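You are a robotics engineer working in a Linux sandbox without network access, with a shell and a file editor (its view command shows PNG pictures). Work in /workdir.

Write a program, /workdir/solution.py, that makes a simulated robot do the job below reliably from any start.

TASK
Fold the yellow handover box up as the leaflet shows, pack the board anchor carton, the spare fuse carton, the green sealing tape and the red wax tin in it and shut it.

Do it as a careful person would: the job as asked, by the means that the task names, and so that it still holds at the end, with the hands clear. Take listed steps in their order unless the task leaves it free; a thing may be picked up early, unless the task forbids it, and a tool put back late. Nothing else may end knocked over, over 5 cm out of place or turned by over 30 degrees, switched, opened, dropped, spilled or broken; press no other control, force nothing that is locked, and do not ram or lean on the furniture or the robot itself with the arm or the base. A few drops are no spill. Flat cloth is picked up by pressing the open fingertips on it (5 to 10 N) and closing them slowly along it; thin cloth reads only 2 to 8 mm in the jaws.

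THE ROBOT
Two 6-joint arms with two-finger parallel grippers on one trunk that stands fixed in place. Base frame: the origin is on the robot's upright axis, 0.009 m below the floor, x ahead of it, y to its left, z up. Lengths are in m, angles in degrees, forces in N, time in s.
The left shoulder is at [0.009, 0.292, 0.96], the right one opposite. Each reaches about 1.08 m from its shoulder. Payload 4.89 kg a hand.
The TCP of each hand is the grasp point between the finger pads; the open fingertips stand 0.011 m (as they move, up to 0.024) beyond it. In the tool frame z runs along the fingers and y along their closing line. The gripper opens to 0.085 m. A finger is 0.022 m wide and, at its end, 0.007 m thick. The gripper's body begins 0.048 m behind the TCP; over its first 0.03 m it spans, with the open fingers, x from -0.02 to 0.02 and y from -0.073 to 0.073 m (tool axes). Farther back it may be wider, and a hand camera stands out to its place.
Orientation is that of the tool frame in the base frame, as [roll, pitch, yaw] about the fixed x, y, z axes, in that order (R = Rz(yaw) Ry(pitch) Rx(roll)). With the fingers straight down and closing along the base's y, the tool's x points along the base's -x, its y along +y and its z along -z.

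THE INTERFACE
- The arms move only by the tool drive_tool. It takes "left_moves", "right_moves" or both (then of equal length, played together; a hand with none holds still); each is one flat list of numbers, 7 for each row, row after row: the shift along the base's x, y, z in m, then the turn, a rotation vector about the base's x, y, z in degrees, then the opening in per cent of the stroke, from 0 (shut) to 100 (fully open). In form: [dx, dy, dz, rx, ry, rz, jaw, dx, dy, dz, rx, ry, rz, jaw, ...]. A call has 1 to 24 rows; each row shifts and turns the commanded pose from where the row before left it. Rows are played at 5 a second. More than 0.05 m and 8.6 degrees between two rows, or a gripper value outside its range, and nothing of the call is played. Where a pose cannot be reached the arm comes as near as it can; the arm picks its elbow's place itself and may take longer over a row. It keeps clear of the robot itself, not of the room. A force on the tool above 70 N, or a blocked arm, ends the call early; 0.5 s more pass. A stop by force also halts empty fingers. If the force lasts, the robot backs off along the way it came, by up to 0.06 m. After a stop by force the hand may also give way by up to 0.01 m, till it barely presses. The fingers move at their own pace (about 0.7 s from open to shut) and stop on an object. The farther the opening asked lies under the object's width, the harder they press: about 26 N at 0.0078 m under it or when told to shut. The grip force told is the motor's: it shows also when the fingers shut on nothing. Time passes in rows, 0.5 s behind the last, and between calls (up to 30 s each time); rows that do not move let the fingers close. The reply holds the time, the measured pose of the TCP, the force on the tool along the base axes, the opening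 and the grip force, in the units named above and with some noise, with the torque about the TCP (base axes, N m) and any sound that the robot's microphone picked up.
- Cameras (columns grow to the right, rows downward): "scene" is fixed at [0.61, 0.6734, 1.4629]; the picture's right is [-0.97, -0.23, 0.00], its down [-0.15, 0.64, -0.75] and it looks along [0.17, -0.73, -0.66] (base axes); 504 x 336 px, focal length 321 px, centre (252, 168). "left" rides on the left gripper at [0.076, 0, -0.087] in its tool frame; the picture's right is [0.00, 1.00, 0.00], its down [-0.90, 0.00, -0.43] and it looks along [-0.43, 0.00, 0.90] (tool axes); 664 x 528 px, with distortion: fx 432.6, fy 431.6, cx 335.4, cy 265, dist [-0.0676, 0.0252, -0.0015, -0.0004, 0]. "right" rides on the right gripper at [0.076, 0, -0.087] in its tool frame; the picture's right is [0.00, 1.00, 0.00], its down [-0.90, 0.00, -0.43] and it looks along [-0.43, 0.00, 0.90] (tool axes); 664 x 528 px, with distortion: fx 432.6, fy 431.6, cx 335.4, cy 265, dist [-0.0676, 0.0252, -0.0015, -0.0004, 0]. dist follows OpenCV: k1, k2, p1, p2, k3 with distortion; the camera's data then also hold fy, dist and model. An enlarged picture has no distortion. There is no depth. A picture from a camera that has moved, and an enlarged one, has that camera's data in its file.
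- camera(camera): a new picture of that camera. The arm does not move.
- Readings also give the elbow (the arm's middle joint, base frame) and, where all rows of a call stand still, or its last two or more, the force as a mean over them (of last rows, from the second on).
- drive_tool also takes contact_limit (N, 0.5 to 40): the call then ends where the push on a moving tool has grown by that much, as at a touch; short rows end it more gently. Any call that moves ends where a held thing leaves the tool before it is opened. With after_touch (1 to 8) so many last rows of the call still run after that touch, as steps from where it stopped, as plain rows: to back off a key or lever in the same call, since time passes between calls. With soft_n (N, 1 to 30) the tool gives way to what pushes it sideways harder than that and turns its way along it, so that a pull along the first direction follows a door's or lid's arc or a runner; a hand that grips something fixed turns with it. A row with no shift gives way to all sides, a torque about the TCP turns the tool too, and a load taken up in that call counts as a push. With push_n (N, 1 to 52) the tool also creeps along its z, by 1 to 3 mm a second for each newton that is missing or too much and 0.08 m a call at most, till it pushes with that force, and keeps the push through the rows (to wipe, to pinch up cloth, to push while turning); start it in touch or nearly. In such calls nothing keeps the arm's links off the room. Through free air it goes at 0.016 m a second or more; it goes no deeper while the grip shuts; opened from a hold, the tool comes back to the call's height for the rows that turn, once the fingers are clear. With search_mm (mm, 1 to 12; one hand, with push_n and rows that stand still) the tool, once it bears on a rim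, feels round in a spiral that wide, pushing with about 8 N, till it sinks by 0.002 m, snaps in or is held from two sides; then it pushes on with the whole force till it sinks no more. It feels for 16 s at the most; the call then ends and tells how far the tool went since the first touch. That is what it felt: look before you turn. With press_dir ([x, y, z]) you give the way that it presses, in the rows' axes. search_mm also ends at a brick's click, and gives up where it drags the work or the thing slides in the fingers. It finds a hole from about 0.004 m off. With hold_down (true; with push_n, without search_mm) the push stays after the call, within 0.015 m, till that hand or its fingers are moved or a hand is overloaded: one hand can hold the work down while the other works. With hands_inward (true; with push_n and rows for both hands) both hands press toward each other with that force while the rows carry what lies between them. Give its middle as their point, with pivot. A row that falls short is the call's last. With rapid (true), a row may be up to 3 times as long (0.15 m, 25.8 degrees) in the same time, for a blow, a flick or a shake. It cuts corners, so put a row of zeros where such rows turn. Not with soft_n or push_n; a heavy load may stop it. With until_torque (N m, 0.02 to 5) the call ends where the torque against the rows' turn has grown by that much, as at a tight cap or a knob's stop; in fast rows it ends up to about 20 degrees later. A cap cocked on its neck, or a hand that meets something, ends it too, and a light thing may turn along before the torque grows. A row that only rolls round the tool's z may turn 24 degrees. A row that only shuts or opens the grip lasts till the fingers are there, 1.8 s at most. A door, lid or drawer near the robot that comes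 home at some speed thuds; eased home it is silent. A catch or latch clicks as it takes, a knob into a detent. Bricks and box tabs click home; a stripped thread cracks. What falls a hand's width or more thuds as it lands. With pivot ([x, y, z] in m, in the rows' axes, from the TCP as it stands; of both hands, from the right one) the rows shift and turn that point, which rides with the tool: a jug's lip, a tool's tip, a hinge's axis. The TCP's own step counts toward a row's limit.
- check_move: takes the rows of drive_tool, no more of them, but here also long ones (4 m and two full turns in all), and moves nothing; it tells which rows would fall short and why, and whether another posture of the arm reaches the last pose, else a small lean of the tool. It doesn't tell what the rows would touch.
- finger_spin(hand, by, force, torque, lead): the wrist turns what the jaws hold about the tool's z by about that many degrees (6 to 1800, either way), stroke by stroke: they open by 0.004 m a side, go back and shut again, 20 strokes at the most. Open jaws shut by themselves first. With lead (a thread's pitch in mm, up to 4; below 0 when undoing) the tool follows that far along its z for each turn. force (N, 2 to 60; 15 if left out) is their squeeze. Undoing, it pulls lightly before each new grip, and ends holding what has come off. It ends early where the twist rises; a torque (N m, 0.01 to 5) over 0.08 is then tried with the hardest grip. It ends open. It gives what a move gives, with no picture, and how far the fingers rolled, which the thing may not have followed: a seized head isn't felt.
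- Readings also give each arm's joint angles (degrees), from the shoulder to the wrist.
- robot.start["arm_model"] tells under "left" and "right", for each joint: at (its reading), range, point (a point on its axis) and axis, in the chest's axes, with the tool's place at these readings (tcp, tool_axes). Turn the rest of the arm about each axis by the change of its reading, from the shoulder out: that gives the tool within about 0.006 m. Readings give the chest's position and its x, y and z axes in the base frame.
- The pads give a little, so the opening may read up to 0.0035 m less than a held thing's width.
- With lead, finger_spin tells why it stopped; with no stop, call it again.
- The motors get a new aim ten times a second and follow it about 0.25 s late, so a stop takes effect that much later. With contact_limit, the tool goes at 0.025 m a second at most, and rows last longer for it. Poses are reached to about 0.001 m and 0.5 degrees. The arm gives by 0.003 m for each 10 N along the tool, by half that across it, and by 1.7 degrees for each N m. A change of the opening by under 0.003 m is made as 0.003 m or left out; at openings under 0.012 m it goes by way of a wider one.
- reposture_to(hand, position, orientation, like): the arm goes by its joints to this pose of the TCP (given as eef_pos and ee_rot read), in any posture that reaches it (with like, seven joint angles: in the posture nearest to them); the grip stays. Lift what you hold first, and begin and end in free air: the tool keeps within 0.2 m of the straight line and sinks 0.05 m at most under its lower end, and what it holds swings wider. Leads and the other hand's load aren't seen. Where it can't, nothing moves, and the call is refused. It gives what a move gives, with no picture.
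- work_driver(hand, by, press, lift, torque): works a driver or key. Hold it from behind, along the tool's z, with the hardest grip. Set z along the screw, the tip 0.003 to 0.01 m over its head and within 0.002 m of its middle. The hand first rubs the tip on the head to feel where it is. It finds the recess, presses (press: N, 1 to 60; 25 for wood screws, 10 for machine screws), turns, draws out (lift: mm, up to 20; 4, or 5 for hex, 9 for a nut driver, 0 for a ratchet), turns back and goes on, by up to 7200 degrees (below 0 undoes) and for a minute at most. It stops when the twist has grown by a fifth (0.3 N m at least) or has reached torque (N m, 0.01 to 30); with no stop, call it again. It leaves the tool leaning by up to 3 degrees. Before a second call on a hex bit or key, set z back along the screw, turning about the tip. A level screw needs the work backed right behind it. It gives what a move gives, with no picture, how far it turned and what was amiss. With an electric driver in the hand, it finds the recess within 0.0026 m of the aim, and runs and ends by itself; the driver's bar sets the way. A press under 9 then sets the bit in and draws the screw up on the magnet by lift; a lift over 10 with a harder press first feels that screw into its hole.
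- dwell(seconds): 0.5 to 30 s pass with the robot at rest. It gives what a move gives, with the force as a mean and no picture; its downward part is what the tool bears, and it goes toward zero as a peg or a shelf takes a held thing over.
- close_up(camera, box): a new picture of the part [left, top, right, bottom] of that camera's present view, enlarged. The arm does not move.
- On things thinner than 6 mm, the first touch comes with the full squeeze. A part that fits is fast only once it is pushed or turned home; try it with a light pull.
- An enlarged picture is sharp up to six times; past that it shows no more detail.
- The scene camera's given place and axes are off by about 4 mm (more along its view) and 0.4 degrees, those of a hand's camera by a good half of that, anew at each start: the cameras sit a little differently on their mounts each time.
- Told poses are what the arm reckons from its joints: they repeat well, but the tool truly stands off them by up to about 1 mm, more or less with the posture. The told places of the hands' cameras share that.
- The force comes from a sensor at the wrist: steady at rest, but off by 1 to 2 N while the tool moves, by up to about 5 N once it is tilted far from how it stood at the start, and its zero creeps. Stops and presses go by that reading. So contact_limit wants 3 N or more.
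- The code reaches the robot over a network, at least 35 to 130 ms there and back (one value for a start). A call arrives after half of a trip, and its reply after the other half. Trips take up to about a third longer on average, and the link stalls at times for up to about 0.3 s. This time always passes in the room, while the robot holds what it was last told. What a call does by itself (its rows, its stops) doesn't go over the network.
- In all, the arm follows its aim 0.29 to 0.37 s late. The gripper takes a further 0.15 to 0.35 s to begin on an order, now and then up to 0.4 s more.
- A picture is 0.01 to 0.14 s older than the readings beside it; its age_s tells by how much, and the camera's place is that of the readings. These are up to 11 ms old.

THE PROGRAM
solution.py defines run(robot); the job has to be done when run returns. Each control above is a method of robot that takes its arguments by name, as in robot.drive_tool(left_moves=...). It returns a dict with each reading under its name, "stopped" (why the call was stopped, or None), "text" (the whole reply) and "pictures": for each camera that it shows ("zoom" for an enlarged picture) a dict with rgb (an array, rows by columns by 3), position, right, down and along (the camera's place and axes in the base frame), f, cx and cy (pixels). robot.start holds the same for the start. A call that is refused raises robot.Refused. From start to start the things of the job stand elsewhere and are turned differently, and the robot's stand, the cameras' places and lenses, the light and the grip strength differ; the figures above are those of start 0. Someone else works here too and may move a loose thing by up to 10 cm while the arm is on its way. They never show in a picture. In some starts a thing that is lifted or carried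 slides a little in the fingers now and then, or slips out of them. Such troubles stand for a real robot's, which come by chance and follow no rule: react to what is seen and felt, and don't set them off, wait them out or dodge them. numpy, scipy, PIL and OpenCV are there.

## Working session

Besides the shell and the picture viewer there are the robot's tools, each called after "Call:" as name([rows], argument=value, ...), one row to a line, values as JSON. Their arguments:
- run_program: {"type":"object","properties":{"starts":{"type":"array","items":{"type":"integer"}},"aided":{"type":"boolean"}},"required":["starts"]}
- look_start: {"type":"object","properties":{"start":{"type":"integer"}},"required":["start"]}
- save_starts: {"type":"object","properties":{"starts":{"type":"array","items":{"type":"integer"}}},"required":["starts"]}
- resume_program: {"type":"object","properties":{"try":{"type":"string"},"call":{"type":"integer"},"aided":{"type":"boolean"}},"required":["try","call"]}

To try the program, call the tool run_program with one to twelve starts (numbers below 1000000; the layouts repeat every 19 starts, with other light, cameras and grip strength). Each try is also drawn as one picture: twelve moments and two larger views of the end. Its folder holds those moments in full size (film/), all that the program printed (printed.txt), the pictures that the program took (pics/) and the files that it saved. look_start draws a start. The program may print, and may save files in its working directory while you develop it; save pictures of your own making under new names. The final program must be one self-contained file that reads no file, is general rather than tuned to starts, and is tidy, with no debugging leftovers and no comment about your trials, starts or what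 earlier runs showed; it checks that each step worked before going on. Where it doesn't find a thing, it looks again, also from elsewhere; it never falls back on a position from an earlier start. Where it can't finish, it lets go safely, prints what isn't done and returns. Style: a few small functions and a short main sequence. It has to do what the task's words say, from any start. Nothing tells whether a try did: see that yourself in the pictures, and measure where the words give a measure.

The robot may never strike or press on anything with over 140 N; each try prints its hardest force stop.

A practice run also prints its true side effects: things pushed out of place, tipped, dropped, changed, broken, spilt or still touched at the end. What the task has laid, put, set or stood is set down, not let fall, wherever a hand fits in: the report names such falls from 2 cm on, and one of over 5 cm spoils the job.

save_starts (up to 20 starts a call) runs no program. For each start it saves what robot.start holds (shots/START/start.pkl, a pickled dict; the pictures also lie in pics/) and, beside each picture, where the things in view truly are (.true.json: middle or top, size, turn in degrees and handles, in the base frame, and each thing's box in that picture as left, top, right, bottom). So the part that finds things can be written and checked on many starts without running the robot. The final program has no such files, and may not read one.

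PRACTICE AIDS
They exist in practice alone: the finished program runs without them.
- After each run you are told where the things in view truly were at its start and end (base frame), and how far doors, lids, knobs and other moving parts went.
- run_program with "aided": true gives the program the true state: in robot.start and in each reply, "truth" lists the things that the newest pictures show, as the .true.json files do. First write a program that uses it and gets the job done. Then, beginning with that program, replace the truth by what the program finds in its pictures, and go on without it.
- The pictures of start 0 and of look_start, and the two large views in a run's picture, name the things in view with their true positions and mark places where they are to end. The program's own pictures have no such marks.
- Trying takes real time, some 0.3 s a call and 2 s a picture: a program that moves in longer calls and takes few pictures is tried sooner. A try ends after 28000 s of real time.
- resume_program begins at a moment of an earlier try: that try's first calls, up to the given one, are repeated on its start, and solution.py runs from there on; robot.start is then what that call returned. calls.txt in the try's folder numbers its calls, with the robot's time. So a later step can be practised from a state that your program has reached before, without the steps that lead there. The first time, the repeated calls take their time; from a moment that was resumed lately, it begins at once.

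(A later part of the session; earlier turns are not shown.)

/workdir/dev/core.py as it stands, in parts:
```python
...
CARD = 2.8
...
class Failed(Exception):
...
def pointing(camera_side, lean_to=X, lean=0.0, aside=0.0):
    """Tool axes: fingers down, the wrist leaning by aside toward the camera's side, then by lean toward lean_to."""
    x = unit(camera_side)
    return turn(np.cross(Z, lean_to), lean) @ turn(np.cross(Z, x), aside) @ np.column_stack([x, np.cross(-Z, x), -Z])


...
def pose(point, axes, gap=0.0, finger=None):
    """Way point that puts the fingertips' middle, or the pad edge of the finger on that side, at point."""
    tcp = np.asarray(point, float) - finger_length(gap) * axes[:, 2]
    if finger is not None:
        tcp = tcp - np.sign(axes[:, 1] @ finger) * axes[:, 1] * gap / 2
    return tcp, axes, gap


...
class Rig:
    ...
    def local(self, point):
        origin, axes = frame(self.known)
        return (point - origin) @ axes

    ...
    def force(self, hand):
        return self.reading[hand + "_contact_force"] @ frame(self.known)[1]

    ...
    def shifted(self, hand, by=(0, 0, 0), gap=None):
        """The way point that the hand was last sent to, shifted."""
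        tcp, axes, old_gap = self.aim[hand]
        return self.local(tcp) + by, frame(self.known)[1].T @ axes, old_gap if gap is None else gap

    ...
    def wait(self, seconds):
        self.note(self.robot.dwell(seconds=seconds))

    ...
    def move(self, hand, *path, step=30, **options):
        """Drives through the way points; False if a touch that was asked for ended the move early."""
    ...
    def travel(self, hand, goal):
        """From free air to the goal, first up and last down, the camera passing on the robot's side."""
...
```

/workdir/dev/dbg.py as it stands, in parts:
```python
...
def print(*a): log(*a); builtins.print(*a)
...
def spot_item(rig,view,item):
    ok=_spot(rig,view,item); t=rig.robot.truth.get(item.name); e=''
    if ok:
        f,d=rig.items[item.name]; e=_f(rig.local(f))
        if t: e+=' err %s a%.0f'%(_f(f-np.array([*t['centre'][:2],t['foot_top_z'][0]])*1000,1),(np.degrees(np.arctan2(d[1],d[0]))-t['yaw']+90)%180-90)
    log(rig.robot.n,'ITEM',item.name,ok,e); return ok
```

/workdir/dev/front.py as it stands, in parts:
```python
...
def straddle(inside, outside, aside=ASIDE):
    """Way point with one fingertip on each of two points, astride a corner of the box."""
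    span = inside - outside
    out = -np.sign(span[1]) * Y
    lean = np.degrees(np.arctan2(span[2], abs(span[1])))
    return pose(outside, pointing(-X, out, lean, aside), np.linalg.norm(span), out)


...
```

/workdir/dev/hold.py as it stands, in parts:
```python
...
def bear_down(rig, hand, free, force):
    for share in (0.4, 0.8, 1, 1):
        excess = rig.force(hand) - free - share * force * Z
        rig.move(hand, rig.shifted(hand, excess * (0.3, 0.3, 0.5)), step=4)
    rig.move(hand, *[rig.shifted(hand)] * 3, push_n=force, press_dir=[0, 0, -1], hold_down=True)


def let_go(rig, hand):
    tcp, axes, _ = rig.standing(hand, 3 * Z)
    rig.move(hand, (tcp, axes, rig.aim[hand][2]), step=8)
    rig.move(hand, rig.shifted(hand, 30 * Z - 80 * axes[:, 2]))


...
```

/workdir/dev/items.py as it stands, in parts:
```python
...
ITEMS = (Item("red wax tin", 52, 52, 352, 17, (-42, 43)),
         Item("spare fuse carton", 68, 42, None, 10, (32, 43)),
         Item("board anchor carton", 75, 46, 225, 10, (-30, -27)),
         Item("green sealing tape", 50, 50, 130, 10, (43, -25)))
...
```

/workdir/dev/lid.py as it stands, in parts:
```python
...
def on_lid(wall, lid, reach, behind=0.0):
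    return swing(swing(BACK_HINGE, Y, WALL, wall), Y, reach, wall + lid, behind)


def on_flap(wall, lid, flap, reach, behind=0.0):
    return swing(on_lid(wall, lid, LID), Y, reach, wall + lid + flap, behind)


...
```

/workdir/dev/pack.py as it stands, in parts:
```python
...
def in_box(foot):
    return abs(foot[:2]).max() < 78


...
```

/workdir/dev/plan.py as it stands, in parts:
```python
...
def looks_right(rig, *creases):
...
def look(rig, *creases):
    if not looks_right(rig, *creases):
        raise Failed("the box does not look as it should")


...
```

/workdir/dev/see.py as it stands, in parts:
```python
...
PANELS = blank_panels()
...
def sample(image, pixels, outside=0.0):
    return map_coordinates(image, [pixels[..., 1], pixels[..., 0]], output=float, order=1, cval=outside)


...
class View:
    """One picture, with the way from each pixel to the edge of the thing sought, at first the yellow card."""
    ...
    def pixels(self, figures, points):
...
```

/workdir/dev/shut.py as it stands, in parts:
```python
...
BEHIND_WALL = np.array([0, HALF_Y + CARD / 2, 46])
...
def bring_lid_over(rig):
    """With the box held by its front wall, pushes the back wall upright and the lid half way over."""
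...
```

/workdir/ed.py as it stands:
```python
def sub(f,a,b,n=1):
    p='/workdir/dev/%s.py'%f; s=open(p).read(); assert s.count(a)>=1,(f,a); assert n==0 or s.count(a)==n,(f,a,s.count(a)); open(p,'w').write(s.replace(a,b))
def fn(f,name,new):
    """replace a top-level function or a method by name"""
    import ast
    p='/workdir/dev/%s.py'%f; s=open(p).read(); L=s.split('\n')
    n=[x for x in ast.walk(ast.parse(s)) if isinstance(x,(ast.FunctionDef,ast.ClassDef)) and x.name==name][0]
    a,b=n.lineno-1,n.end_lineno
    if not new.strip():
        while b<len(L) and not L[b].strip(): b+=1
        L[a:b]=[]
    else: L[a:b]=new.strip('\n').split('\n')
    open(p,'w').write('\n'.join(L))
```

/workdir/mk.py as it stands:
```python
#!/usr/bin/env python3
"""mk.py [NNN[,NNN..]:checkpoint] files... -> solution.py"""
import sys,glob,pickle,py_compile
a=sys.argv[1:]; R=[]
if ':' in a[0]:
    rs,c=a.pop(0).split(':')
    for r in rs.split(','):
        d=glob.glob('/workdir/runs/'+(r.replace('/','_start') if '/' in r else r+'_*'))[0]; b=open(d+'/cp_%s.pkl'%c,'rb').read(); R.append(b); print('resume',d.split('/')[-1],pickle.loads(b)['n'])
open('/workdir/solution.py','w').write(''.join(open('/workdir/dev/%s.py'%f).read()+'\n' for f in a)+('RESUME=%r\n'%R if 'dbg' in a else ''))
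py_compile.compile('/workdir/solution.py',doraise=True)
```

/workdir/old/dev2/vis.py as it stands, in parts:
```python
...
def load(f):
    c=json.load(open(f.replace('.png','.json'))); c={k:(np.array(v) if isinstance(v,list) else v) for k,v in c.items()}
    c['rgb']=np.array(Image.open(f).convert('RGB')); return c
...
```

```bash
cd /workdir && for s in 6 8 9 10 11; do echo "--- $s"; ./sec 047/$s shut_lid 125 | sed -n '3p;13,26p' | sed 's/fw=90.*iw=[0-9/]*//'; done
```

```text
--- 6
630 FIT 0.94 653.0,205.0,753.7 0.5 err -0.3,-0.1,-0.2 y-0.5  bw=29/31 l=40/38 lf=45/50 rs=89/89 rlw
643 L -0.8,208.2,48.5 g52.5 F 0.5,1.5,2.9 | -0.0,0.4,0.2 y0.5  
644 L -1.3,91.2,69.4 g52.8 F 1.7,3.7,4.5 | -0.0,0.4,0.2 y0.5 bw=78 lbe=89 l=56 rbe=89 
645 L -2.0,81.6,66.9 g52.8 F 0.1,3.6,3.3 | -0.0,0.4,0.2 y0.5 bw=88 lbe=90 l=51 
646 R -0.0,-160.0,78.0 g0.0 F -1.5,-1.3,1.3 | -0.0,-2.3,0.2 y0.5 bw=85 l=53 rlw=95 
648 R 0.1,-111.7,164.5 g0.0 F -1.8,-1.9,2.9 | 0.3,-2.8,0.2 y0.8 bw=84 l=54 
649 L -1.4,76.8,60.5 g52.0 F 0.1,1.7,1.9 | 0.2,-5.1,0.2 y0.8 bw=86 l=69 
650 R -0.2,-94.3,128.4 g0.0 F -2.2,-1.9,3.1 | -0.1,-5.3,0.2 y0.5  
651 R 0.7,-78.6,108.5 g0.0 F -2.5,-6.1,4.0 | 0.6,-0.6,0.2 y0.5 l=71 lf=87 
652 R 0.7,-81.8,98.8 g0.0 F -2.2,-5.2,3.9 | 0.6,-0.6,0.2 y0.5 l=74 !! row 3 (left hand): the held thing left the tool
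653 R 0.1,-86.2,68.7 g0.0 F -1.9,-7.0,8.3 | 0.3,0.7,0.2 y0.5 bw=86 l=80 lf=90 
654 L 0.2,76.1,57.9 g49.9 F -1.3,5.7,5.9 | 1.0,0.7,0.2 y-0.5 bw=88 l=78 lf=93 
655 R 0.6,-134.2,101.3 g0.0 F -2.6,-2.4,2.5 | 1.0,0.4,0.2 y-0.5 lf=92 
656 L 0.6,71.7,61.2 g52.0 F -4.3,-4.9,24.2 | 1.0,0.4,0.2 y-0.5 bw=86 llw=96 l=80 lf=89 
658 L 0.4,79.5,66.5 g46.3 F -0.2,0.4,0.6 | 1.3,0.7,0.2 y-0.5  !! row 3 (left hand): the held thing left the tool
--- 8
629 FIT 0.99 727.4,69.3,753.1 -21.4 err 0.9,-0.2,-0.2 y-0.5  bw=25/26 l=40/39 lf=45/50 rs=89/89 rlw
642 L -0.3,212.7,44.6 g52.4 F 2.1,0.2,1.5 | -0.8,0.1,0.2 y0.4  
643 L 0.7,92.1,71.4 g52.8 F 3.0,1.4,3.3 | -0.8,0.1,0.2 y0.4 bw=76 lbe=96 l=56 rbe=88 rlw=94 
644 L 0.4,81.3,67.5 g52.8 F 2.3,1.5,2.2 | -0.8,0.1,0.2 y0.4 bw=87 lbe=89 l=52 rbe=89 
645 R 0.5,-161.2,77.2 g0.0 F 2.3,-1.6,-0.7 | -1.0,-3.9,0.2 y0.4 bw=83 l=55 
647 R 0.2,-111.3,164.9 g0.0 F 3.3,-1.8,-0.3 | -0.7,-4.8,0.2 y0.2 bw=81 llw=94 l=56 
648 L 1.1,77.2,61.1 g49.6 F 2.0,0.5,1.1 | -0.7,-4.8,0.2 y0.2 bw=85 l=69 
649 R 0.9,-94.0,128.5 g0.0 F 3.2,-0.3,-0.2 | -0.7,-4.9,0.2 y0.4  
650 R 0.7,-78.4,108.9 g0.0 F 3.5,-4.5,1.0 | -0.8,-1.7,0.2 y0.4 l=70 lf=90 
651 R 0.5,-85.9,67.3 g0.0 F 3.4,-3.9,1.3 | -0.6,-0.5,0.2 y0.4 bw=87 l=81 lf=94 
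652 L 1.5,76.7,56.2 g49.2 F -0.1,3.4,2.4 | -0.6,0.5,0.2 y0.4 lf=92 
653 R -0.2,-89.5,69.3 g0.0 F 3.8,-0.8,0.1 | -0.8,-1.7,0.2 y0.4  !! row 1 (left hand): the held thing left the tool
654 R -0.3,-135.3,102.0 g0.0 F 3.2,-1.0,-0.1 | -0.8,-1.7,0.2 y0.4  
655 L 0.6,74.4,52.1 g47.6 F 2.7,-1.2,4.4 | -0.8,-1.7,0.2 y0.4 bw=88 l=92 lf=88 
657 L -0.1,194.4,148.9 g46.4 F 1.0,-0.9,0.6 | -0.8,-1.7,0.2 y0.4  
--- 9
709 FIT 0.90 672.5,163.2,744.3 -18.6 err 1.5,-0.5,-0.6 y-0.6  bw=22/24 l=40/37 lf=45/50 rs=89/89 rl
722 L 0.7,217.0,38.8 g52.3 F 1.2,-1.0,0.0 | -1.8,0.4,0.6 y0.4  
723 L 0.6,93.5,69.9 g52.6 F 2.0,1.2,2.0 | -1.7,0.3,0.6 y0.6 bw=77 lbe=91 l=56 rbe=94 rlw=93 
724 L 0.7,81.9,66.9 g52.6 F 2.0,1.2,1.0 | -1.7,0.3,0.6 y0.6 bw=87 lbe=89 l=53 rbe=89 
725 R -0.0,-161.7,78.7 g0.0 F -1.2,0.8,3.0 | -1.6,-4.2,0.6 y0.6 bw=82 l=56 
727 R -0.2,-111.5,165.3 g0.0 F -1.9,0.1,3.6 | -1.7,-4.9,0.6 y0.1 bw=82 llw=94 
728 L 0.5,77.7,60.5 g49.9 F 1.7,-1.5,1.8 | -1.6,-6.1,0.6 y0.0 bw=85 l=69 
729 R -0.8,-94.5,129.0 g0.0 F -2.4,0.5,4.9 | -1.6,-6.4,0.6 y-0.4  
730 R -0.0,-78.9,108.8 g0.0 F -2.2,-3.8,5.4 | -1.5,-1.4,0.6 y-0.4 l=71 lf=89 
731 R -0.2,-86.2,67.2 g0.0 F -1.6,-3.8,4.6 | -1.5,-0.3,0.6 y-0.4 bw=87 l=82 lf=93 
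732 L 1.0,76.1,55.4 g49.5 F -0.7,3.4,3.9 | -1.6,-0.0,0.6 y-0.4 lf=92 
733 R -0.5,-135.3,101.9 g0.0 F -1.6,0.7,3.7 | -1.3,-1.0,0.6 y-0.4  
734 L 0.9,74.7,51.5 g48.0 F 0.3,-0.4,4.7 | -1.3,-1.0,0.6 y-0.4 bw=88 l=93 lf=87 
736 L 0.4,79.8,66.3 g47.6 F 0.7,-1.1,0.2 | -1.3,-1.0,0.6 y-0.4  !! row 3 (left hand): the held thing left the tool
737 L 0.2,194.6,148.7 g47.2 F 0.3,-1.3,-0.2 | -1.3,-1.0,0.6 y-0.4  
--- 10
663 FIT 0.95 782.9,96.1,737.2 3.8 err -0.4,-0.8,-0.1 y-0.2  bw=30/32 l=40/38 lf=46/50 rs=89/89 rlw=
676 L -0.1,206.8,48.8 g52.8 F 1.0,0.0,3.4 | -0.2,0.9,0.1 y0.2  
677 L -0.4,91.4,68.5 g52.8 F 2.3,1.0,4.4 | -0.2,0.9,0.1 y0.2 bw=79 lbe=89 l=56 rbe=89 
678 L -0.6,81.7,66.2 g53.2 F 1.4,2.0,5.0 | -0.2,0.9,0.1 y0.2 bw=89 lbe=90 l=50 rbe=90 
679 R -0.2,-161.7,76.1 g0.0 F 0.5,-1.8,0.3 | 0.1,-1.1,0.1 y0.2 bw=87 l=52 
681 R -0.0,-111.9,165.8 g0.0 F 0.5,-3.1,-0.1 | 0.1,-1.2,0.1 y0.6  
682 L 0.1,76.7,59.9 g50.1 F 0.7,1.0,3.7 | -0.0,-2.9,0.1 y0.6 l=68 
683 R -0.5,-93.5,129.5 g0.0 F 0.7,-2.9,0.7 | -0.1,-2.8,0.1 y0.2  
684 R 0.3,-79.0,109.8 g0.0 F 0.1,-8.1,2.4 | 0.3,-2.1,0.1 y0.2 bw=85 l=71 lf=87 
685 R 0.7,-87.3,70.6 g0.0 F 0.5,-9.3,7.0 | 0.4,-0.5,0.1 y0.2 bw=86 l=80 lf=90 
686 L 0.5,76.4,58.1 g49.7 F -0.8,7.1,9.1 | 0.4,-0.5,0.1 y0.2 lf=90 
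687 R 0.1,-134.6,102.3 g0.0 F 0.6,-2.9,0.2 | 0.4,-0.5,0.1 y0.2 bw=88 llw=96 l=78 lf=91 rlw=96 
688 L 1.5,70.2,62.5 g46.4 F -0.7,3.6,8.4 | 0.4,-0.5,0.1 y0.2 bw=86 l=80 lf=89 !! row 3 (left hand): the held thing left the t
689 L 1.2,70.4,61.3 g49.7 F -2.4,-4.8,27.7 | 0.4,-0.5,0.1 y0.2  
691 L -0.4,80.5,66.0 g47.2 F 0.1,0.6,1.4 | 0.4,-0.1,0.1 y0.2  !! row 3 (left hand): the held thing left the tool
--- 11
615 FIT 0.97 695.1,188.2,746.4 14.4 err 0.2,-0.5,0.1 y-0.6  bw=29/31 l=37/34 lf=45/50 rs=89/89 rlw=
628 L -0.1,211.8,47.9 g52.4 F 2.9,-0.4,1.6 | -0.1,0.5,-0.1 y0.6  
629 L 0.3,86.6,68.5 g52.4 F 3.2,0.4,2.0 | 0.0,0.5,-0.1 y0.6 bw=83 lbe=89 l=53 rbe=89 
630 L -0.1,81.7,67.3 g52.8 F 3.7,1.0,2.7 | 0.0,0.5,-0.1 y0.6 bw=88 l=49 
631 R -0.7,-160.3,77.0 g0.0 F 0.6,0.5,0.7 | -0.2,-0.2,-0.1 y0.6  
633 R -0.2,-112.3,165.0 g0.0 F 0.6,0.3,1.0 | -0.0,-0.5,-0.1 y0.6 bw=88 l=50 
634 L 0.2,77.3,60.6 g51.6 F 1.5,0.0,1.9 | -0.2,-1.8,-0.1 y0.4 bw=89 l=64 
635 R -0.2,-94.7,128.9 g0.0 F 0.0,0.0,1.3 | -0.2,-1.9,-0.1 y0.6  
636 R -0.2,-79.3,108.7 g0.0 F 1.2,-3.2,2.6 | -0.2,-1.6,-0.1 y0.6 bw=85 l=70 lf=87 
637 R 0.6,-87.4,69.0 g0.0 F 1.2,-3.9,5.9 | -0.2,-0.5,-0.1 y0.6 bw=86 l=80 lf=90 
638 L 0.7,76.1,57.8 g49.2 F -1.3,3.5,7.1 | -0.1,0.1,-0.1 y0.6 bw=88 l=78 lf=92 
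639 R -0.7,-136.6,101.9 g0.0 F 0.3,-0.1,1.0 | 0.2,-0.3,-0.1 y0.6  
640 L 1.0,72.2,61.0 g49.6 F -4.2,-4.1,22.1 | 0.2,-0.3,-0.1 y0.6 bw=86 l=80 lf=89 rlw=98 
642 L 0.5,80.1,66.2 g46.4 F 0.3,-0.2,0.6 | 0.2,0.1,-0.1 y0.6  !! row 3 (left hand): the held thing left the tool
643 L -0.8,194.1,148.8 g46.4 F -0.3,-0.0,0.5 | 0.2,0.1,-0.1 y0.6  
```

```bash
cd /workdir && cat > tmp/e2.py <<'EOF'
import sys; sys.path.insert(0,'/workdir')
from ed import *
fn('shut','tuck_flap','''
def tuck_flap(rig, bend):
    """One hand bends the flap in and leads it behind the front wall while the other lowers the lid."""
    def before_flap(lid, flap, off=4):
        return pose(on_flap(90, lid, flap, 21, off), pointing(-X, -Y, 55))

    start = max(90 - lid_ajar(rig), 66)
    rig.travel("right", before_flap(start, 50, 50))
    rig.move("left", behind_lid(start - 8), behind_lid(start), step=3)
    rig.move("right", before_flap(start, 50, 10), step=8)
    rig.move("right", *[before_flap(start, flap) for flap in np.linspace(62, bend, 5)], step=3)
    rig.move("right", *[before_flap(lid, bend) for lid in np.linspace(start, 79.5, 4)], step=4)
    rig.move("left", behind_lid(75), behind_lid(82), step=3)
    rig.move("right", rig.shifted("right", (0, -50, 35)), step=8)
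    rig.move("left", *[behind_lid(lid) for lid in (86, 91, 94)], step=3)
    rig.wait(4)
    rig.move("left", rig.shifted("left", (0, 6, 20)), rig.shifted("left", (0, 120, 100)), step=8)
    rig.known.update(dict.fromkeys(PANELS.keys() - {"floor"}, 90))
''')
fn('shut','press_home','''
def press_home(rig):
    """Presses on the seam of lid and front wall, which seats the flap and the tabs."""
    rig.travel("right", pose((0, -88, 75), pointing(-Y, -X, 8, -3)))
    free = rig.force("right")
    rig.move("right", rig.shifted("right", -17 * Z), step=3)
    bear_down(rig, "right", free, 38)
    rig.wait(4)
    let_go(rig, "right")
    look(rig, "back", "lid")
''')
fn('shut','behind_lid','''
def behind_lid(lid, away=(0, 0, 0)):
    return straddle(on_lid(90, lid, 45, CARD / 2) + away, BEHIND_WALL + away, 0)


def lid_ajar(rig):
    return 180 - rig.known["back"] - rig.known["lid"]
''')
fn('shut','shut_lid','''
def shut_lid(rig):
    """shut the lid"""
    look(rig, "back", "lid", "flap")
    wide_open = dict(rig.known)
    for bend in (122, 130, 138):
        if lid_ajar(rig) > 35:
            bring_lid_over(rig)
        else:
            rig.travel("left", behind_lid(80 - lid_ajar(rig), (0, 20, 20)))
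        tuck_flap(rig, bend)
        if not looks_right(rig, "back", "lid"):
            rig.known = dict(wide_open)
            look(rig, "back", "lid", "flap")
        elif lid_ajar(rig) < 10:
            press_home(rig)
            if lid_ajar(rig) < 4:
                return
    raise Failed("the lid does not stay shut")
''')
EOF
python3 tmp/e2.py && ./mk.py 047/3,047/10:pack $(cat parts) dbg y2; for s in 3 6 8 9 10 11; do grep -c ITEM runs/047_start$s/log.txt; grep -h "heard\|left the tool" runs/047_start$s/log.txt | sed 's/^\([0-9]*\) .*!!/\1/' | tr '\n' ';' | sed 's/stopped in //g; s/the held thing//g'; echo; done
```

```text
resume 047_start3 661
resume 047_start10 655
26
294 row 7 (right hand):  left the tool; the commanded pose is now the measured one;316 heard: click, click;694 row 3 (left hand):  left the tool; the commanded pose is now the measured one;697 row 3 (left hand):  left the tool; the commanded pose is now the measured one;
16
255 row 4 (right hand):  left the tool; the commanded pose is now the measured one;282 heard: click, click;652 row 3 (left hand):  left the tool; the commanded pose is now the measured one;658 row 3 (left hand):  left the tool; the commanded pose is now the measured one;706 row 3 (left hand):  left the tool; the commanded pose is now the measured one;
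16
269 row 3 (right hand):  left the tool; the commanded pose is now the measured one;272 row 4 (right hand):  left the tool; the commanded pose is now the measured one;300 heard: click, click;653 row 1 (left hand):  left the tool; the commanded pose is now the measured one;
28
149 row 7 (left hand):  left the tool; the commanded pose is now the measured one;300 heard: click, click;736 row 3 (left hand):  left the tool; the commanded pose is now the measured one;
16
272 row 3 (right hand):  left the tool; the commanded pose is now the measured one;285 row 7 (right hand):  left the tool; the commanded pose is now the measured one;303 heard: click, click;688 row 3 (left hand):  left the tool; the commanded pose is now the measured one;691 row 3 (left hand):  left the tool; the commanded pose is now the measured one;740 row 3 (left hand):  left the tool; the commanded pose is now the measured one;743 row 3 (left hand):  left the tool; the commanded pose is now the measured one;786 row 3 (left hand):  left the tool; the commanded pose is now the measured one;
16
253 row 4 (right hand):  left the tool; the commanded pose is now the measured one;256 row 3 (right hand):  left the tool; the commanded pose is now the measured one;287 heard: click, click;642 row 3 (left hand):  left the tool; the commanded pose is now the measured one;688 row 3 (left hand):  left the tool; the commanded pose is now the measured one;
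```

```bash
cd /workdir && for s in 3 9; do echo "--- $s"; grep ITEM runs/047_start$s/log.txt; done; ./sec 047/3 roll_front 130;  ./sec 047/6 roll_front 130; ./sec 047/6 lock_front 130
```

```text
--- 3
46 ITEM red wax tin True 40,-274,12 err -0.6,-1.4,0.0 a-41
46 ITEM spare fuse carton True -35,-312,12 err 0.3,0.2,0.0 a1
46 ITEM board anchor carton True 89,-362,12 err 2.2,-0.0,0.0 a-1
46 ITEM green sealing tape True 12,-402,12 err 1.7,-0.6,0.0 a-86
524 ITEM red wax tin True 118,-249,12 err -0.8,-0.7,0.0 a4
528 ITEM red wax tin True 118,-249,12 err -1.6,-0.1,0.0 a-41
545 ITEM red wax tin True -40,42,3 err 0.1,-0.2,-0.2 a-25
549 ITEM spare fuse carton True 47,-294,12 err 0.9,-0.7,0.0 a-1
553 ITEM spare fuse carton True 48,-295,12 err 1.9,-1.7,0.0 a-0
570 ITEM spare fuse carton True 28,45,3 err -0.3,1.0,-0.2 a-0
574 ITEM board anchor carton True 174,-334,12 err 1.9,0.0,0.0 a-0
578 ITEM board anchor carton True 173,-336,12 err 1.6,-1.5,0.0 a-0
595 ITEM board anchor carton True -29,-27,3 err 3.2,2.3,-0.2 a-0
599 ITEM green sealing tape True 100,-380,12 err 1.8,-0.4,0.0 a-86
603 ITEM green sealing tape True 100,-380,12 err 1.9,-0.3,0.0 a-86
620 ITEM green sealing tape False 
624 ITEM green sealing tape False 
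628 ITEM green sealing tape False 
632 ITEM green sealing tape False 
636 ITEM green sealing tape False 
640 ITEM green sealing tape False 
644 ITEM green sealing tape False 
648 ITEM green sealing tape False 
652 ITEM green sealing tape False 
656 ITEM green sealing tape False 
660 ITEM green sealing tape True 39,-25,3 err -1.7,0.3,-0.2 a-22
--- 9
46 ITEM red wax tin True 113,-397,12 err 3.3,1.9,-0.7 a57
46 ITEM spare fuse carton True 196,-417,12 err 2.2,1.3,-0.7 a0
46 ITEM board anchor carton True 135,-300,12 err 1.8,1.7,-0.7 a0
46 ITEM green sealing tape True 218,-320,12 err 1.2,1.0,-0.7 a-33
557 ITEM red wax tin True 142,-239,12 err 0.9,1.0,-0.7 a30
561 ITEM red wax tin True 142,-240,12 err 0.6,0.1,-0.7 a-15
578 ITEM red wax tin True -40,44,3 err 1.7,0.2,-0.9 a75
582 ITEM spare fuse carton True 231,-254,12 err 2.4,0.6,-0.7 a0
586 ITEM spare fuse carton True 229,-252,12 err 1.3,2.3,-0.7 a0
593 ITEM spare fuse carton True 222,-223,12 err 2.8,1.4,-0.7 a0
597 ITEM spare fuse carton True 220,-223,12 err 1.3,1.8,-0.7 a0
614 ITEM spare fuse carton True 31,47,3 err 3.2,2.8,-0.9 a1
618 ITEM board anchor carton True 166,-139,12 err 3.3,1.0,-0.7 a0
622 ITEM board anchor carton True 164,-137,12 err 2.0,3.5,-0.7 a1
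637 ITEM board anchor carton True -32,-22,3 err 4.8,3.1,-0.9 a1
641 ITEM green sealing tape True 250,-155,12 err 2.1,-0.2,-0.7 a-15
645 ITEM green sealing tape True 249,-153,12 err 2.0,2.2,-0.7 a-60
660 ITEM green sealing tape False 
664 ITEM green sealing tape False 
668 ITEM green sealing tape False 
672 ITEM green sealing tape False 
676 ITEM green sealing tape False 
680 ITEM green sealing tape False 
684 ITEM green sealing tape False 
688 ITEM green sealing tape False 
692 ITEM green sealing tape False 
696 ITEM green sealing tape False 
700 ITEM green sealing tape True 38,-23,3 err -0.9,2.4,-0.9 a71
277 R -17.5,-129.3,47.7 g2.8 F -0.6,0.7,1.3 | -0.2,1.7,-0.1 y0.5 fw=17 iw=13 lfe=81 rfe=80 wt=90 
279 R -17.8,-89.8,81.4 g3.2 F -1.0,-4.8,2.2 | -0.2,1.5,-0.1 y0.5 fw=74 iw=-1 lfe=87 ls=84 rfe=87 rs=84 wt=51 
281 R -17.4,-139.9,64.9 g3.2 F 0.8,-1.3,0.7 | -0.2,1.7,-0.1 y0.5 fw=32 iw=-0 lfe=81 rfe=80 wt=57 
282 R -17.5,-140.0,65.6 g30.1 F -1.2,0.1,-0.4 | 0.0,1.6,-0.1 y0.6 wt=50 
283 R -18.2,-139.6,115.8 g30.1 F -0.9,-0.6,-1.8 | 0.0,1.6,-0.1 y0.6  
284 R -17.7,-192.3,57.5 g51.1 F 1.5,1.3,-1.1 | -0.0,1.4,-0.1 y0.5  
285 R -17.0,-81.3,60.5 g52.2 F 1.2,-2.9,1.4 | -0.0,1.4,-0.1 y0.5 fw=87 iw=3 lfe=93 rfe=93 wt=62 
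286 R -17.4,-77.2,52.7 g47.6 F 0.2,-0.6,0.7 | -0.0,1.4,-0.1 y0.5 fw=90 iw=7 lfe=98 ls=87 rfe=98 rs=87 wt=78 
287 R -17.5,-77.3,44.6 g41.3 F -0.3,-0.1,1.8 | -0.0,1.4,-0.1 y0.5 fw=89 iw=10 lfe=90 ls=90 rfe=90 rs=90 wt=96 
288 R -17.5,-79.3,37.8 g34.7 F -0.7,0.6,4.3 | -0.0,1.4,-0.1 y0.5 iw=28 wt=98 
289 R -17.4,-83.6,27.6 g27.3 F -1.0,2.2,3.6 | -0.0,1.4,-0.1 y0.5 iw=52 
290 R -17.5,-83.0,28.4 g31.8 F -1.9,2.3,1.2 | -0.0,1.4,-0.1 y0.5 iw=48 wt=97 
291 R -18.2,-87.9,16.4 g16.8 F -0.8,5.7,-0.9 | 0.2,1.4,-0.1 y0.4 iw=94 wt=76 
== checkpoint roll_front 292 t=528
243 R -17.8,-130.8,48.0 g2.9 F 1.6,1.4,3.7 | -0.3,1.2,0.2 y0.3 fw=17 iw=12 lfe=81 rfe=81 wt=90 
245 R -18.1,-89.5,81.1 g3.6 F -0.6,-2.7,5.3 | -0.3,1.2,0.2 y0.3 fw=76 iw=-2 lfe=87 ls=84 rfe=87 rs=84 wt=50 
247 R -17.7,-140.5,64.4 g3.1 F -0.6,-2.1,2.9 | -0.3,1.2,0.2 y0.3 fw=33 iw=-1 lfe=81 rfe=81 wt=56 
248 R -17.9,-141.2,65.2 g29.9 F -0.7,-0.2,1.6 | -0.3,1.2,0.2 y0.3 wt=50 
249 R -18.1,-141.0,115.4 g29.9 F -0.8,-0.5,1.1 | -0.3,1.2,0.2 y0.3  
250 R -18.3,-193.3,57.6 g52.0 F -2.0,-2.0,3.0 | -0.3,1.2,0.2 y0.3  
251 R -17.7,-82.0,60.1 g52.0 F -0.8,-4.4,5.1 | -0.3,1.2,0.2 y0.3 fw=88 iw=3 lfe=94 rfe=95 wt=61 
252 R -18.3,-78.1,52.6 g47.6 F -1.0,-2.0,4.0 | -0.3,1.2,0.2 y0.3 fw=91 iw=6 lfe=98 ls=87 rfe=98 rs=87 wt=78 
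253 R -18.6,-78.0,44.4 g42.9 F -1.4,-0.8,4.6 | -0.3,1.2,0.2 y0.3 fw=89 iw=10 lfe=90 ls=90 rfe=91 rs=90 wt=96 
254 R -18.2,-80.3,37.6 g36.4 F -0.8,0.1,7.0 | -0.3,1.2,0.2 y0.3 iw=27 wt=98 
255 R -18.0,-84.5,28.5 g26.5 F -0.3,-1.0,3.9 | -0.3,1.2,0.2 y0.3 iw=52 rfe=90 !! row 4 (right hand): the held thing left the tool
256 R -18.0,-84.5,28.6 g26.5 F -0.8,0.4,6.0 | -0.3,1.2,0.2 y0.3  
257 R -18.2,-84.5,29.4 g30.7 F -0.4,1.5,4.2 | -0.3,1.2,0.2 y0.3 iw=48 wt=97 
258 R -18.3,-88.3,16.1 g18.5 F 2.3,7.8,0.5 | -0.3,1.0,0.2 y0.3 iw=89 wt=79 
259 wait iw=90 
== checkpoint roll_front 259 t=494
260 R -18.6,-87.8,16.1 g22.9 F -0.7,1.8,0.8 | -0.3,1.0,0.2 y0.3 iw=84 wt=80 
261 R -18.5,-88.3,16.3 g18.7 F -0.7,6.8,1.3 | -0.3,1.0,0.2 y0.3 iw=88 
262 L -0.4,10.6,5.3 g0.0 F 2.2,3.7,32.1 | -0.3,0.6,0.2 y0.5  
263 L -5.2,60.8,83.1 g0.0 F 0.6,2.0,1.5 | 0.2,-0.2,0.2 y0.6 wt=80 
265 L 62.2,-95.3,72.4 g0.0 F 0.1,0.9,0.4 | 0.2,-0.2,0.2 y0.6  
266 R -18.2,-90.6,15.8 g22.9 F -0.5,0.2,1.1 | -0.3,-3.0,0.2 y0.3 iw=82 wt=81 
267 R -18.4,-90.2,16.1 g18.5 F -0.3,-0.1,1.6 | -0.2,-0.8,0.9 y0.3 iw=90 wt=78 
268 R -18.4,-89.9,15.6 g18.5 F -1.6,-1.9,8.3 | 0.0,-0.4,0.2 y0.5  
269 L 63.1,-91.8,57.1 g0.0 F -1.4,1.0,6.7 | 0.0,-0.4,0.2 y0.5  
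270 L 63.2,-91.8,56.9 g0.0 F -3.0,-2.0,15.0 | 0.0,-0.4,0.2 y0.5  
271 L 63.2,-91.7,56.8 g0.0 F -4.9,-2.1,21.3 | 0.0,-0.4,0.2 y0.5  
272 L 63.3,-91.6,56.7 g0.0 F -5.7,-5.2,29.4 | 0.0,-0.4,0.2 y0.5  
273 L 63.2,-91.5,56.4 g0.0 F -7.9,-5.3,37.6 | 0.0,-0.4,0.2 y0.5  
275 R -18.8,-91.0,15.6 g23.9 F -0.5,-0.3,1.2 | 0.0,-0.4,0.2 y0.5 iw=87 wt=81 
276 L 63.2,-95.2,72.3 g0.0 F 0.1,1.2,0.2 | 0.0,-3.4,0.2 y0.6 fw=88 iw=82 
277 R -18.0,-90.3,13.8 g28.9 F 0.1,-0.2,2.8 | 0.1,-5.4,0.2 y0.6 iw=78 
278 R -18.0,-93.4,16.5 g9.6 F -0.7,-0.2,0.3 | 0.8,-0.0,2.9 y0.3 fw=90 iw=109 wt=71 
279 R -17.9,-93.6,13.3 g9.1 F 0.1,-0.2,3.2 | 1.2,0.2,0.2 y0.2  
280 L 63.8,-92.2,57.8 g0.0 F -1.5,-1.3,7.8 | 1.2,0.2,0.2 y0.2 iw=108 wt=72 
281 L 63.8,-92.1,57.6 g0.0 F -3.3,-2.1,14.5 | 1.2,0.2,0.2 y0.2 iw=108 wt=73 
282 L 63.7,-91.9,56.7 g0.0 F -5.5,-1.4,22.2 | 1.2,0.2,0.2 y0.2 iw=100 wt=80 !! heard: click, click
283 L 63.8,-91.6,56.5 g0.0 F -9.4,-3.0,29.6 | 1.2,0.2,0.2 y0.2  
284 L 64.1,-91.2,55.7 g0.0 F -8.7,-5.0,36.2 | 1.2,0.2,0.2 y0.2 iw=93 wt=87 
285 L 64.0,-90.9,54.7 g0.0 F -10.4,-5.1,42.9 | 1.0,-0.0,0.2 y0.3 iw=86 wt=94 
287 R -18.2,-93.9,10.6 g14.3 F -0.4,-0.4,1.5 | 1.0,-0.0,0.2 y0.3  
288 L 63.9,-94.6,72.6 g0.0 F -0.1,1.0,0.3 | 1.0,-0.0,0.2 y0.3 iw=85 
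290 L -70.5,256.8,228.9 g85.3 F 0.7,1.0,0.7 | 1.0,-0.0,0.2 y0.3  
291 R -18.2,-93.9,10.7 g40.3 F -0.7,-0.1,1.2 | 1.0,-0.0,0.2 y0.3  
292 R -18.4,-94.1,80.9 g40.3 F -0.5,-0.3,0.9 | 1.0,-0.0,0.2 y0.3  
== checkpoint lock_front 293 t=560
```

Call:
resume_program(try="047_start10", call=655, aided=true)

```text
start 10: the program ran to its end; ended at 1300 s after 65 calls; force stops 0; side effects: none; picture: runs/048_start10/film.png
truly, at the start (base frame, m): yellow handover box middle [0.832, 0.186, 0.739], turned 10.0 degrees; board anchor carton middle [0.796, -0.177, 0.76], turned -179.0 degrees; yellow handover box inside top [0.832, 0.187, 0.74], turned 10.0 degrees; spare fuse carton middle [0.889, -0.084, 0.759], turned -173.0 degrees; green sealing tape middle [0.79, -0.092, 0.759], turned -176.0 degrees; red wax tin middle [0.896, -0.17, 0.759], turned -176.0 degrees; yellow handover box left back ear middle [0.694, 0.285, 0.739], turned to 0.0 degrees (shut 90.0, open 0.0); yellow handover box left side middle [0.716, 0.165, 0.739], turned to 0.0 degrees (shut 90.0, open 0.0); yellow handover box left lid wing middle [0.683, 0.408, 0.739], turned to 0.0 degrees (shut 90.0, open 0.0); yellow handover box back wall middle [0.81, 0.307, 0.739], turned to -0.0 degrees (shut 90.0, open 0.0); yellow handover box left front ear middle [0.738, 0.044, 0.739], turned to -0.0 degrees (shut 90.0, open 0.0); yellow handover box lid middle [0.79, 0.423, 0.739], turned to -0.0 degrees (shut 90.0, open 0.0); yellow handover box front wall middle [0.854, 0.064, 0.739], turned to -0.0 degrees (shut 90.0, open 0.0); spares board middle [0.843, -0.131, 0.743], turned -176.0 degrees; yellow handover box wall top middle [0.86, 0.035, 0.739], turned to -0.0 degrees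 (shut 90.0, open 0.0); yellow handover box right back ear middle [0.927, 0.327, 0.739], turned to 0.0 degrees (shut 90.0, open 0.0)
truly, at the end (base frame, m): yellow handover box middle [0.783, 0.09, 0.739], turned 4.0 degrees; yellow handover box wall top middle [0.789, -0.003, 0.791], turned to 93.6 degrees (shut 90.0, open 0.0); yellow handover box front wall middle [0.789, -0.007, 0.765], turned to 89.5 degrees (shut 90.0, open 0.0); yellow handover box inner wall middle [0.789, 0.0, 0.765], turned to 86.8 degrees (shut 90.0, open 0.0); yellow handover box lid flap middle [0.789, 0.004, 0.767], turned to 85.4 degrees (shut 90.0, open 0.0); spares board middle [0.843, -0.131, 0.743], turned -176.0 degrees; yellow handover box lid middle [0.782, 0.097, 0.79], turned to 93.1 degrees (shut 90.0, open 0.0); yellow handover box left lid wing middle [0.698, 0.088, 0.77], turned to 96.2 degrees (shut 90.0, open 0.0); yellow handover box left side middle [0.691, 0.084, 0.765], turned to 89.7 degrees (shut 90.0, open 0.0); yellow handover box right lid wing middle [0.867, 0.099, 0.77], turned to 96.1 degrees (shut 90.0, open 0.0); yellow handover box right side middle [0.874, 0.096, 0.765], turned to 89.7 degrees (shut 90.0, open 0.0); yellow handover box left back ear middle [0.714, 0.179, 0.765], turned to 89.5 degrees (shut 90.0, open 0.0); yellow handover box back wall middle [0.776, 0.187, 0.765], turned to 87.7 degrees (shut 90.0, open 0.0)
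truly, parts that move: yellow handover box left back ear turns from 90 (shut) to 0 (open) degrees: 0 at the start, -77 to 140.3 on the way, 89.5 at the end; yellow handover box left side turns from 90 (shut) to 0 (open) degrees: 0 at the start, -0.1 to 160.6 on the way, 89.7 at the end; yellow handover box left lid wing turns from 90 (shut) to 0 (open) degrees: 0 at the start, -4.7 to 167.1 on the way, 96.2 at the end; yellow handover box back wall turns from 90 (shut) to 0 (open) degrees: -0 at the start, -0.6 to 89 on the way, 87.7 at the end; yellow handover box left front ear turns from 90 (shut) to 0 (open) degrees: -0 at the start, -77.1 to 140 on the way, 89.6 at the end; yellow handover box lid turns from 90 (shut) to 0 (open) degrees: -0 at the start, -0 to 93.1 on the way, 93.1 at the end; yellow handover box front wall turns from 90 (shut) to 0 (open) degrees: -0 at the start, -0.7 to 90.9 on the way, 89.5 at the end; yellow handover box wall top turns from 90 (shut) to 0 (open) degrees: -0 at the start, -0.1 to 98.1 on the way, 93.6 at the end
DONE
```

```bash
cd /workdir && ./sec 048/10 shut_lid 125 | sed -n '16,60p' | sed 's/fw=90.*iw=[0-9/]*//'; ./sec 047/9 pack 140 | sed -n '/^584/,/^597/p'; cat > tmp/showv.py <<'EOF'
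import sys,pickle,numpy as np
from PIL import Image
ims=[]
for a in sys.argv[1:]:
    r,n=a.split(':'); v=pickle.load(open('/workdir/runs/%s/v%03d.pkl'%(r.replace('/','_start'),int(n)),'rb')); ims.append(np.asarray(v['picture']['rgb'],np.uint8))
Image.fromarray(np.hstack(ims)).save('/workdir/tmp/v.png')
EOF
python3 tmp/showv.py 047/3:620 047/9:660
```

```text
679 L 0.4,81.9,66.2 g52.8 F 1.3,2.1,5.3 | -0.3,1.0,0.1 y0.2 bw=88 l=51 
680 R -0.1,-160.4,76.5 g0.0 F 0.2,-1.8,0.6 | -0.1,-1.0,0.1 y0.2 bw=87 l=52 
682 R 0.4,-112.1,165.0 g0.0 F 0.3,-3.1,0.1 | -0.1,-1.3,0.1 y0.3 bw=86 l=53 
683 L 1.2,77.1,59.5 g50.1 F 1.0,0.9,4.6 | -0.1,-1.8,0.1 y0.6 bw=88 l=68 
684 R -0.1,-93.9,128.9 g0.0 F 0.5,-3.2,0.7 | -0.1,-1.7,0.1 y0.2  
685 R -0.0,-75.1,108.7 g0.0 F -0.2,-9.6,2.3 | -0.1,-0.7,0.1 y0.2 bw=85 l=72 lf=97 
686 R 0.1,-82.2,68.2 g0.0 F -0.7,-10.1,2.0 | 0.1,1.3,0.1 y0.2 bw=87 l=83 lf=102 
687 L 1.6,77.0,54.6 g50.4 F 1.0,8.2,3.7 | 0.1,1.3,0.1 y0.2  
688 R -0.8,-113.0,91.2 g0.0 F 0.5,-2.8,0.6 | -0.7,-6.0,0.1 y0.2 l=85 lf=92 !! row 6 (left hand): the held thing left the tool
689 R 0.6,-129.8,102.1 g0.0 F 0.3,-2.8,0.2 | -0.7,-6.0,0.1 y0.2  
690 L 1.2,75.0,52.1 g48.4 F 1.6,1.8,6.1 | -0.7,-6.0,0.1 y0.2 l=92 lf=88 
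692 L -1.0,193.7,149.7 g48.4 F 0.7,0.9,1.6 | -0.7,-6.0,0.1 y0.2 rlw=96 
694 L -220.2,199.9,300.1 g85.2 F 0.1,-0.2,0.6 | -0.8,-5.8,0.1 y0.2 llw=96 
696 R -69.9,-207.8,229.1 g85.2 F 0.4,-0.6,-0.3 | -0.9,-5.8,0.1 y0.2  
700 FIT 0.98 782.8,90.1,737.2 3.5 err 0.3,-0.1,-0.1 y-0.5  bw=88/88 l=92/92 lf=90/88 rs=90/89 rlw=9
702 R 0.5,-87.2,74.6 g0.0 F -0.0,-0.4,-0.2 | -0.3,0.1,0.1 y0.5  
703 R 0.6,-87.3,58.1 g0.0 F -0.2,-0.7,-0.3 | -0.3,0.1,0.1 y0.5  
704 R 0.5,-87.4,55.4 g0.0 F -2.7,-1.5,9.6 | -0.3,0.1,0.1 y0.5 l=92 lf=86 wt=82 
705 R 0.7,-86.3,54.2 g0.0 F -4.1,-1.1,23.4 | -0.3,0.1,0.1 y0.5  ls=89 wt=91 
706 R 0.7,-86.3,53.9 g0.0 F -4.6,-2.2,35.1 | -0.3,0.1,0.1 y0.5 iw=89 wt=92 
707 R 0.7,-86.2,54.0 g0.0 F 0.7,-1.2,38.2 | -0.3,0.1,0.1 y0.5 iw=88 wt=92 
708 R 0.7,-86.2,53.9 g0.0 F 0.7,-1.3,37.7 | -0.3,0.1,0.1 y0.5  
709 wait iw=87 wt=94 
710 R 0.5,-85.2,56.1 g0.0 F 0.1,-0.7,-0.9 | -0.3,0.1,0.1 y0.5 fw=90 
711 R -12.7,-80.4,165.1 g0.0 F -0.1,-0.5,-1.1 | -0.3,0.1,0.1 y0.5  
713 L -220.0,199.9,299.0 g85.2 F -0.3,0.1,0.7 | -0.3,0.1,0.1 y0.5  
715 R -70.5,-208.0,229.3 g85.2 F 0.2,-0.7,-0.1 | -0.3,0.1,0.1 y0.5  
719 FIT 0.98 782.7,90.5,737.2 3.5 err 0.2,0.3,-0.1 y-0.5  bw=88/88 l=91/93 lf=90/85 rs=90/89 rlw=90
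== checkpoint shut_lid 720 t=1300
584 R 230.9,-253.8,86.8 g85.0 F -1.2,0.3,0.9 | -1.8,0.1,0.6 y1.0  
586 ITEM spare fuse carton True 229,-252,12 err 1.3,2.3,-0.7 a0
587 R 228.9,-252.6,72.3 g56.6 F -0.5,0.3,0.9 | -1.8,0.1,0.6 y1.0  
588 R 229.5,-252.3,34.1 g56.6 F -0.9,0.0,3.0 | -1.8,0.1,0.6 y1.0  !! row 12 (right hand): touch
589 R 229.3,-252.2,114.3 g56.6 F -0.0,0.4,1.3 | -1.8,0.1,0.6 y1.0  
591 R 191.6,-282.6,228.5 g85.0 F 0.0,-0.1,0.5 | -1.8,-0.1,0.6 y1.0  
593 ITEM spare fuse carton True 222,-223,12 err 2.8,1.4,-0.7 a0
595 R 221.5,-222.7,87.3 g85.0 F 0.1,0.3,2.2 | -1.8,0.1,0.6 y1.0  
597 ITEM spare fuse carton True 220,-223,12 err 1.3,1.8,-0.7 a0
```

View /workdir/tmp/v.png

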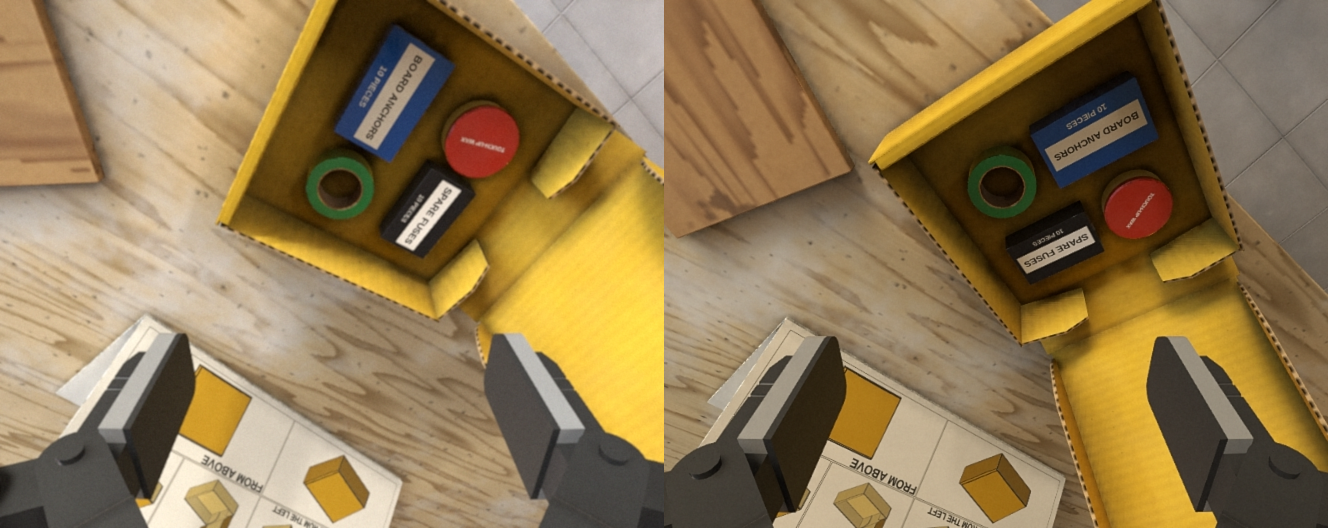

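```bash
cd /workdir && cat tmp/off.py | head -30; cat > tmp/itemtest.py <<'EOF'
import sys,glob,pickle,numpy as np
from multiprocessing import Pool
src=''.join(open('/workdir/dev/%s.py'%f).read()+'\n' for f in open('/workdir/parts').read().split()); exec(src)
class R(Rig):
    def __init__(s): pass
def one(f):
    v=pickle.load(open(f,'rb'))
    if v['camera']!='right': return []
    cp=f.rsplit('/',1)[0]+'/cp_survey.pkl'
    cps=sorted(glob.glob(f.rsplit('/',1)[0]+'/cp_*.pkl'))
    if not cps: return []
    st=pickle.load(open(cps[0],'rb'))['state']
    if st.get('table_edge') is None: return []
    out=[]; view=View('right',v['picture'])
    for it in ITEMS:
        r=R(); r.known=v['known']; r.table_edge=st['table_edge']; r.items={}
        t=v['truth'].get(it.name); whole=False
        if t:
            c=np.array([*t['centre'][:2],t['foot_top_z'][0]])*1000; r.items[it.name]=(c.copy(),X)
            px=view.pixels(r.known,c+np.array([(a,b,z) for a in(-35,35) for b in(-35,35) for z in (0,20)]))
            whole=(sample(view.fingers,px,1)<0.5).all()
        ok=spot_item(r,view,it); e=None
        if ok: e=np.linalg.norm(r.items[it.name][0][:2]-c[:2]) if t else 999
        out.append((f[14:],it.name,whole,ok,e,t and bool(in_box(r.local(c)))))
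    return out
if __name__=='__main__':
    fs=sorted(sum([glob.glob('/workdir/runs/%s_*/v*.pkl'%a) for a in sys.argv[1:]],[]))
    res=sum(Pool(4).map(one,fs),[])
    for it in ITEMS:
      for inb in (False,True):
        rr=[r for r in res if r[1]==it.name and bool(r[5])==inb]; w=[r for r in rr if r[2]]
        print(it.name,'box' if inb else 'out','whole',len(w),'missed',[r[0][:-4] for r in w if not r[3]][:8],sum(not r[3] for r in w),'err max %.1f'%max([r[4] for r in w if r[3]]+[0]),'bad',[(r[0][:-4],round(r[4])) for r in rr if r[3] and r[4]>9][:6])
EOF
python3 tmp/itemtest.py 046 047
```

```text
import sys,time,pickle,glob; sys.path[:0]=['/workdir/tmp']
from PIL import Image
exec(''.join(open('/workdir/dev/%s.py'%f).read() for f in ('core','see','plan','items')))
def shots(d): return [pickle.load(open(f,'rb')) for f in sorted(glob.glob('/workdir/runs/%s/v*.pkl'%d))]
class FakeRig(Rig):
    def __init__(s,known): s.known=dict(known)
def overlay(v,f,shape=None):
    so=(shape or box_shape)(f); on=v.on_outline(f,so); px=v.pixels(f,np.vstack(so)); m=v.misses(f,so); im=np.ascontiguousarray(v.picture['rgb']).astype(np.uint8).copy()
    im[v.hidden>0]=im[v.hidden>0]//2+np.array([0,0,90],np.uint8)
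    for p,e in zip(px[on],m[on]): cv2.circle(im,tuple(p.round().astype(int).tolist()),2,(0,255,0) if abs(e)<2.5 else (255,0,0),-1)
    return im
red wax tin out whole 17 missed [] 0 err max 1.6 bad []
red wax tin box whole 56 missed ['047_start10/v663', '047_start10/v700', '047_start10/v708', '047_start10/v716', '047_start10/v752', '047_start10/v760', '047_start10/v795', '047_start11/v615'] 22 err max 4.4 bad []
spare fuse carton out whole 38 missed [] 0 err max 4.5 bad [('047_start11/v339', 11), ('047_start6/v319', 19), ('047_start6/v337', 13), ('047_start9/v336', 12), ('047_start9/v354', 14), ('047_start9/v404', 15)]
spare fuse carton box whole 27 missed ['047_start10/v700', '047_start3/v706', '047_start3/v714'] 3 err max 4.3 bad [('046_start0/v750', 100), ('047_start6/v575', 15), ('047_start8/v629', 98)]
board anchor carton out whole 38 missed [] 0 err max 3.5 bad [('046_start0/v649', 28), ('047_start11/v014', 24), ('047_start6/v319', 25), ('047_start6/v337', 21), ('047_start6/v386', 24), ('047_start6/v485', 23)]
board anchor carton box whole 42 missed ['047_start10/v700', '047_start10/v708', '047_start10/v716', '047_start10/v752', '047_start10/v760', '047_start10/v795', '047_start11/v651', '047_start11/v659'] 19 err max 7.9 bad [('047_start3/v640', 9)]
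green sealing tape out whole 62 missed ['046_start0/v649', '047_start9/v552', '047_start9/v561'] 3 err max 7.9 bad [('047_start9/v091', 14)]
green sealing tape box whole 12 missed ['046_start0/v750', '047_start8/v665', '047_start9/v660'] 3 err max 4.5 bad []
```

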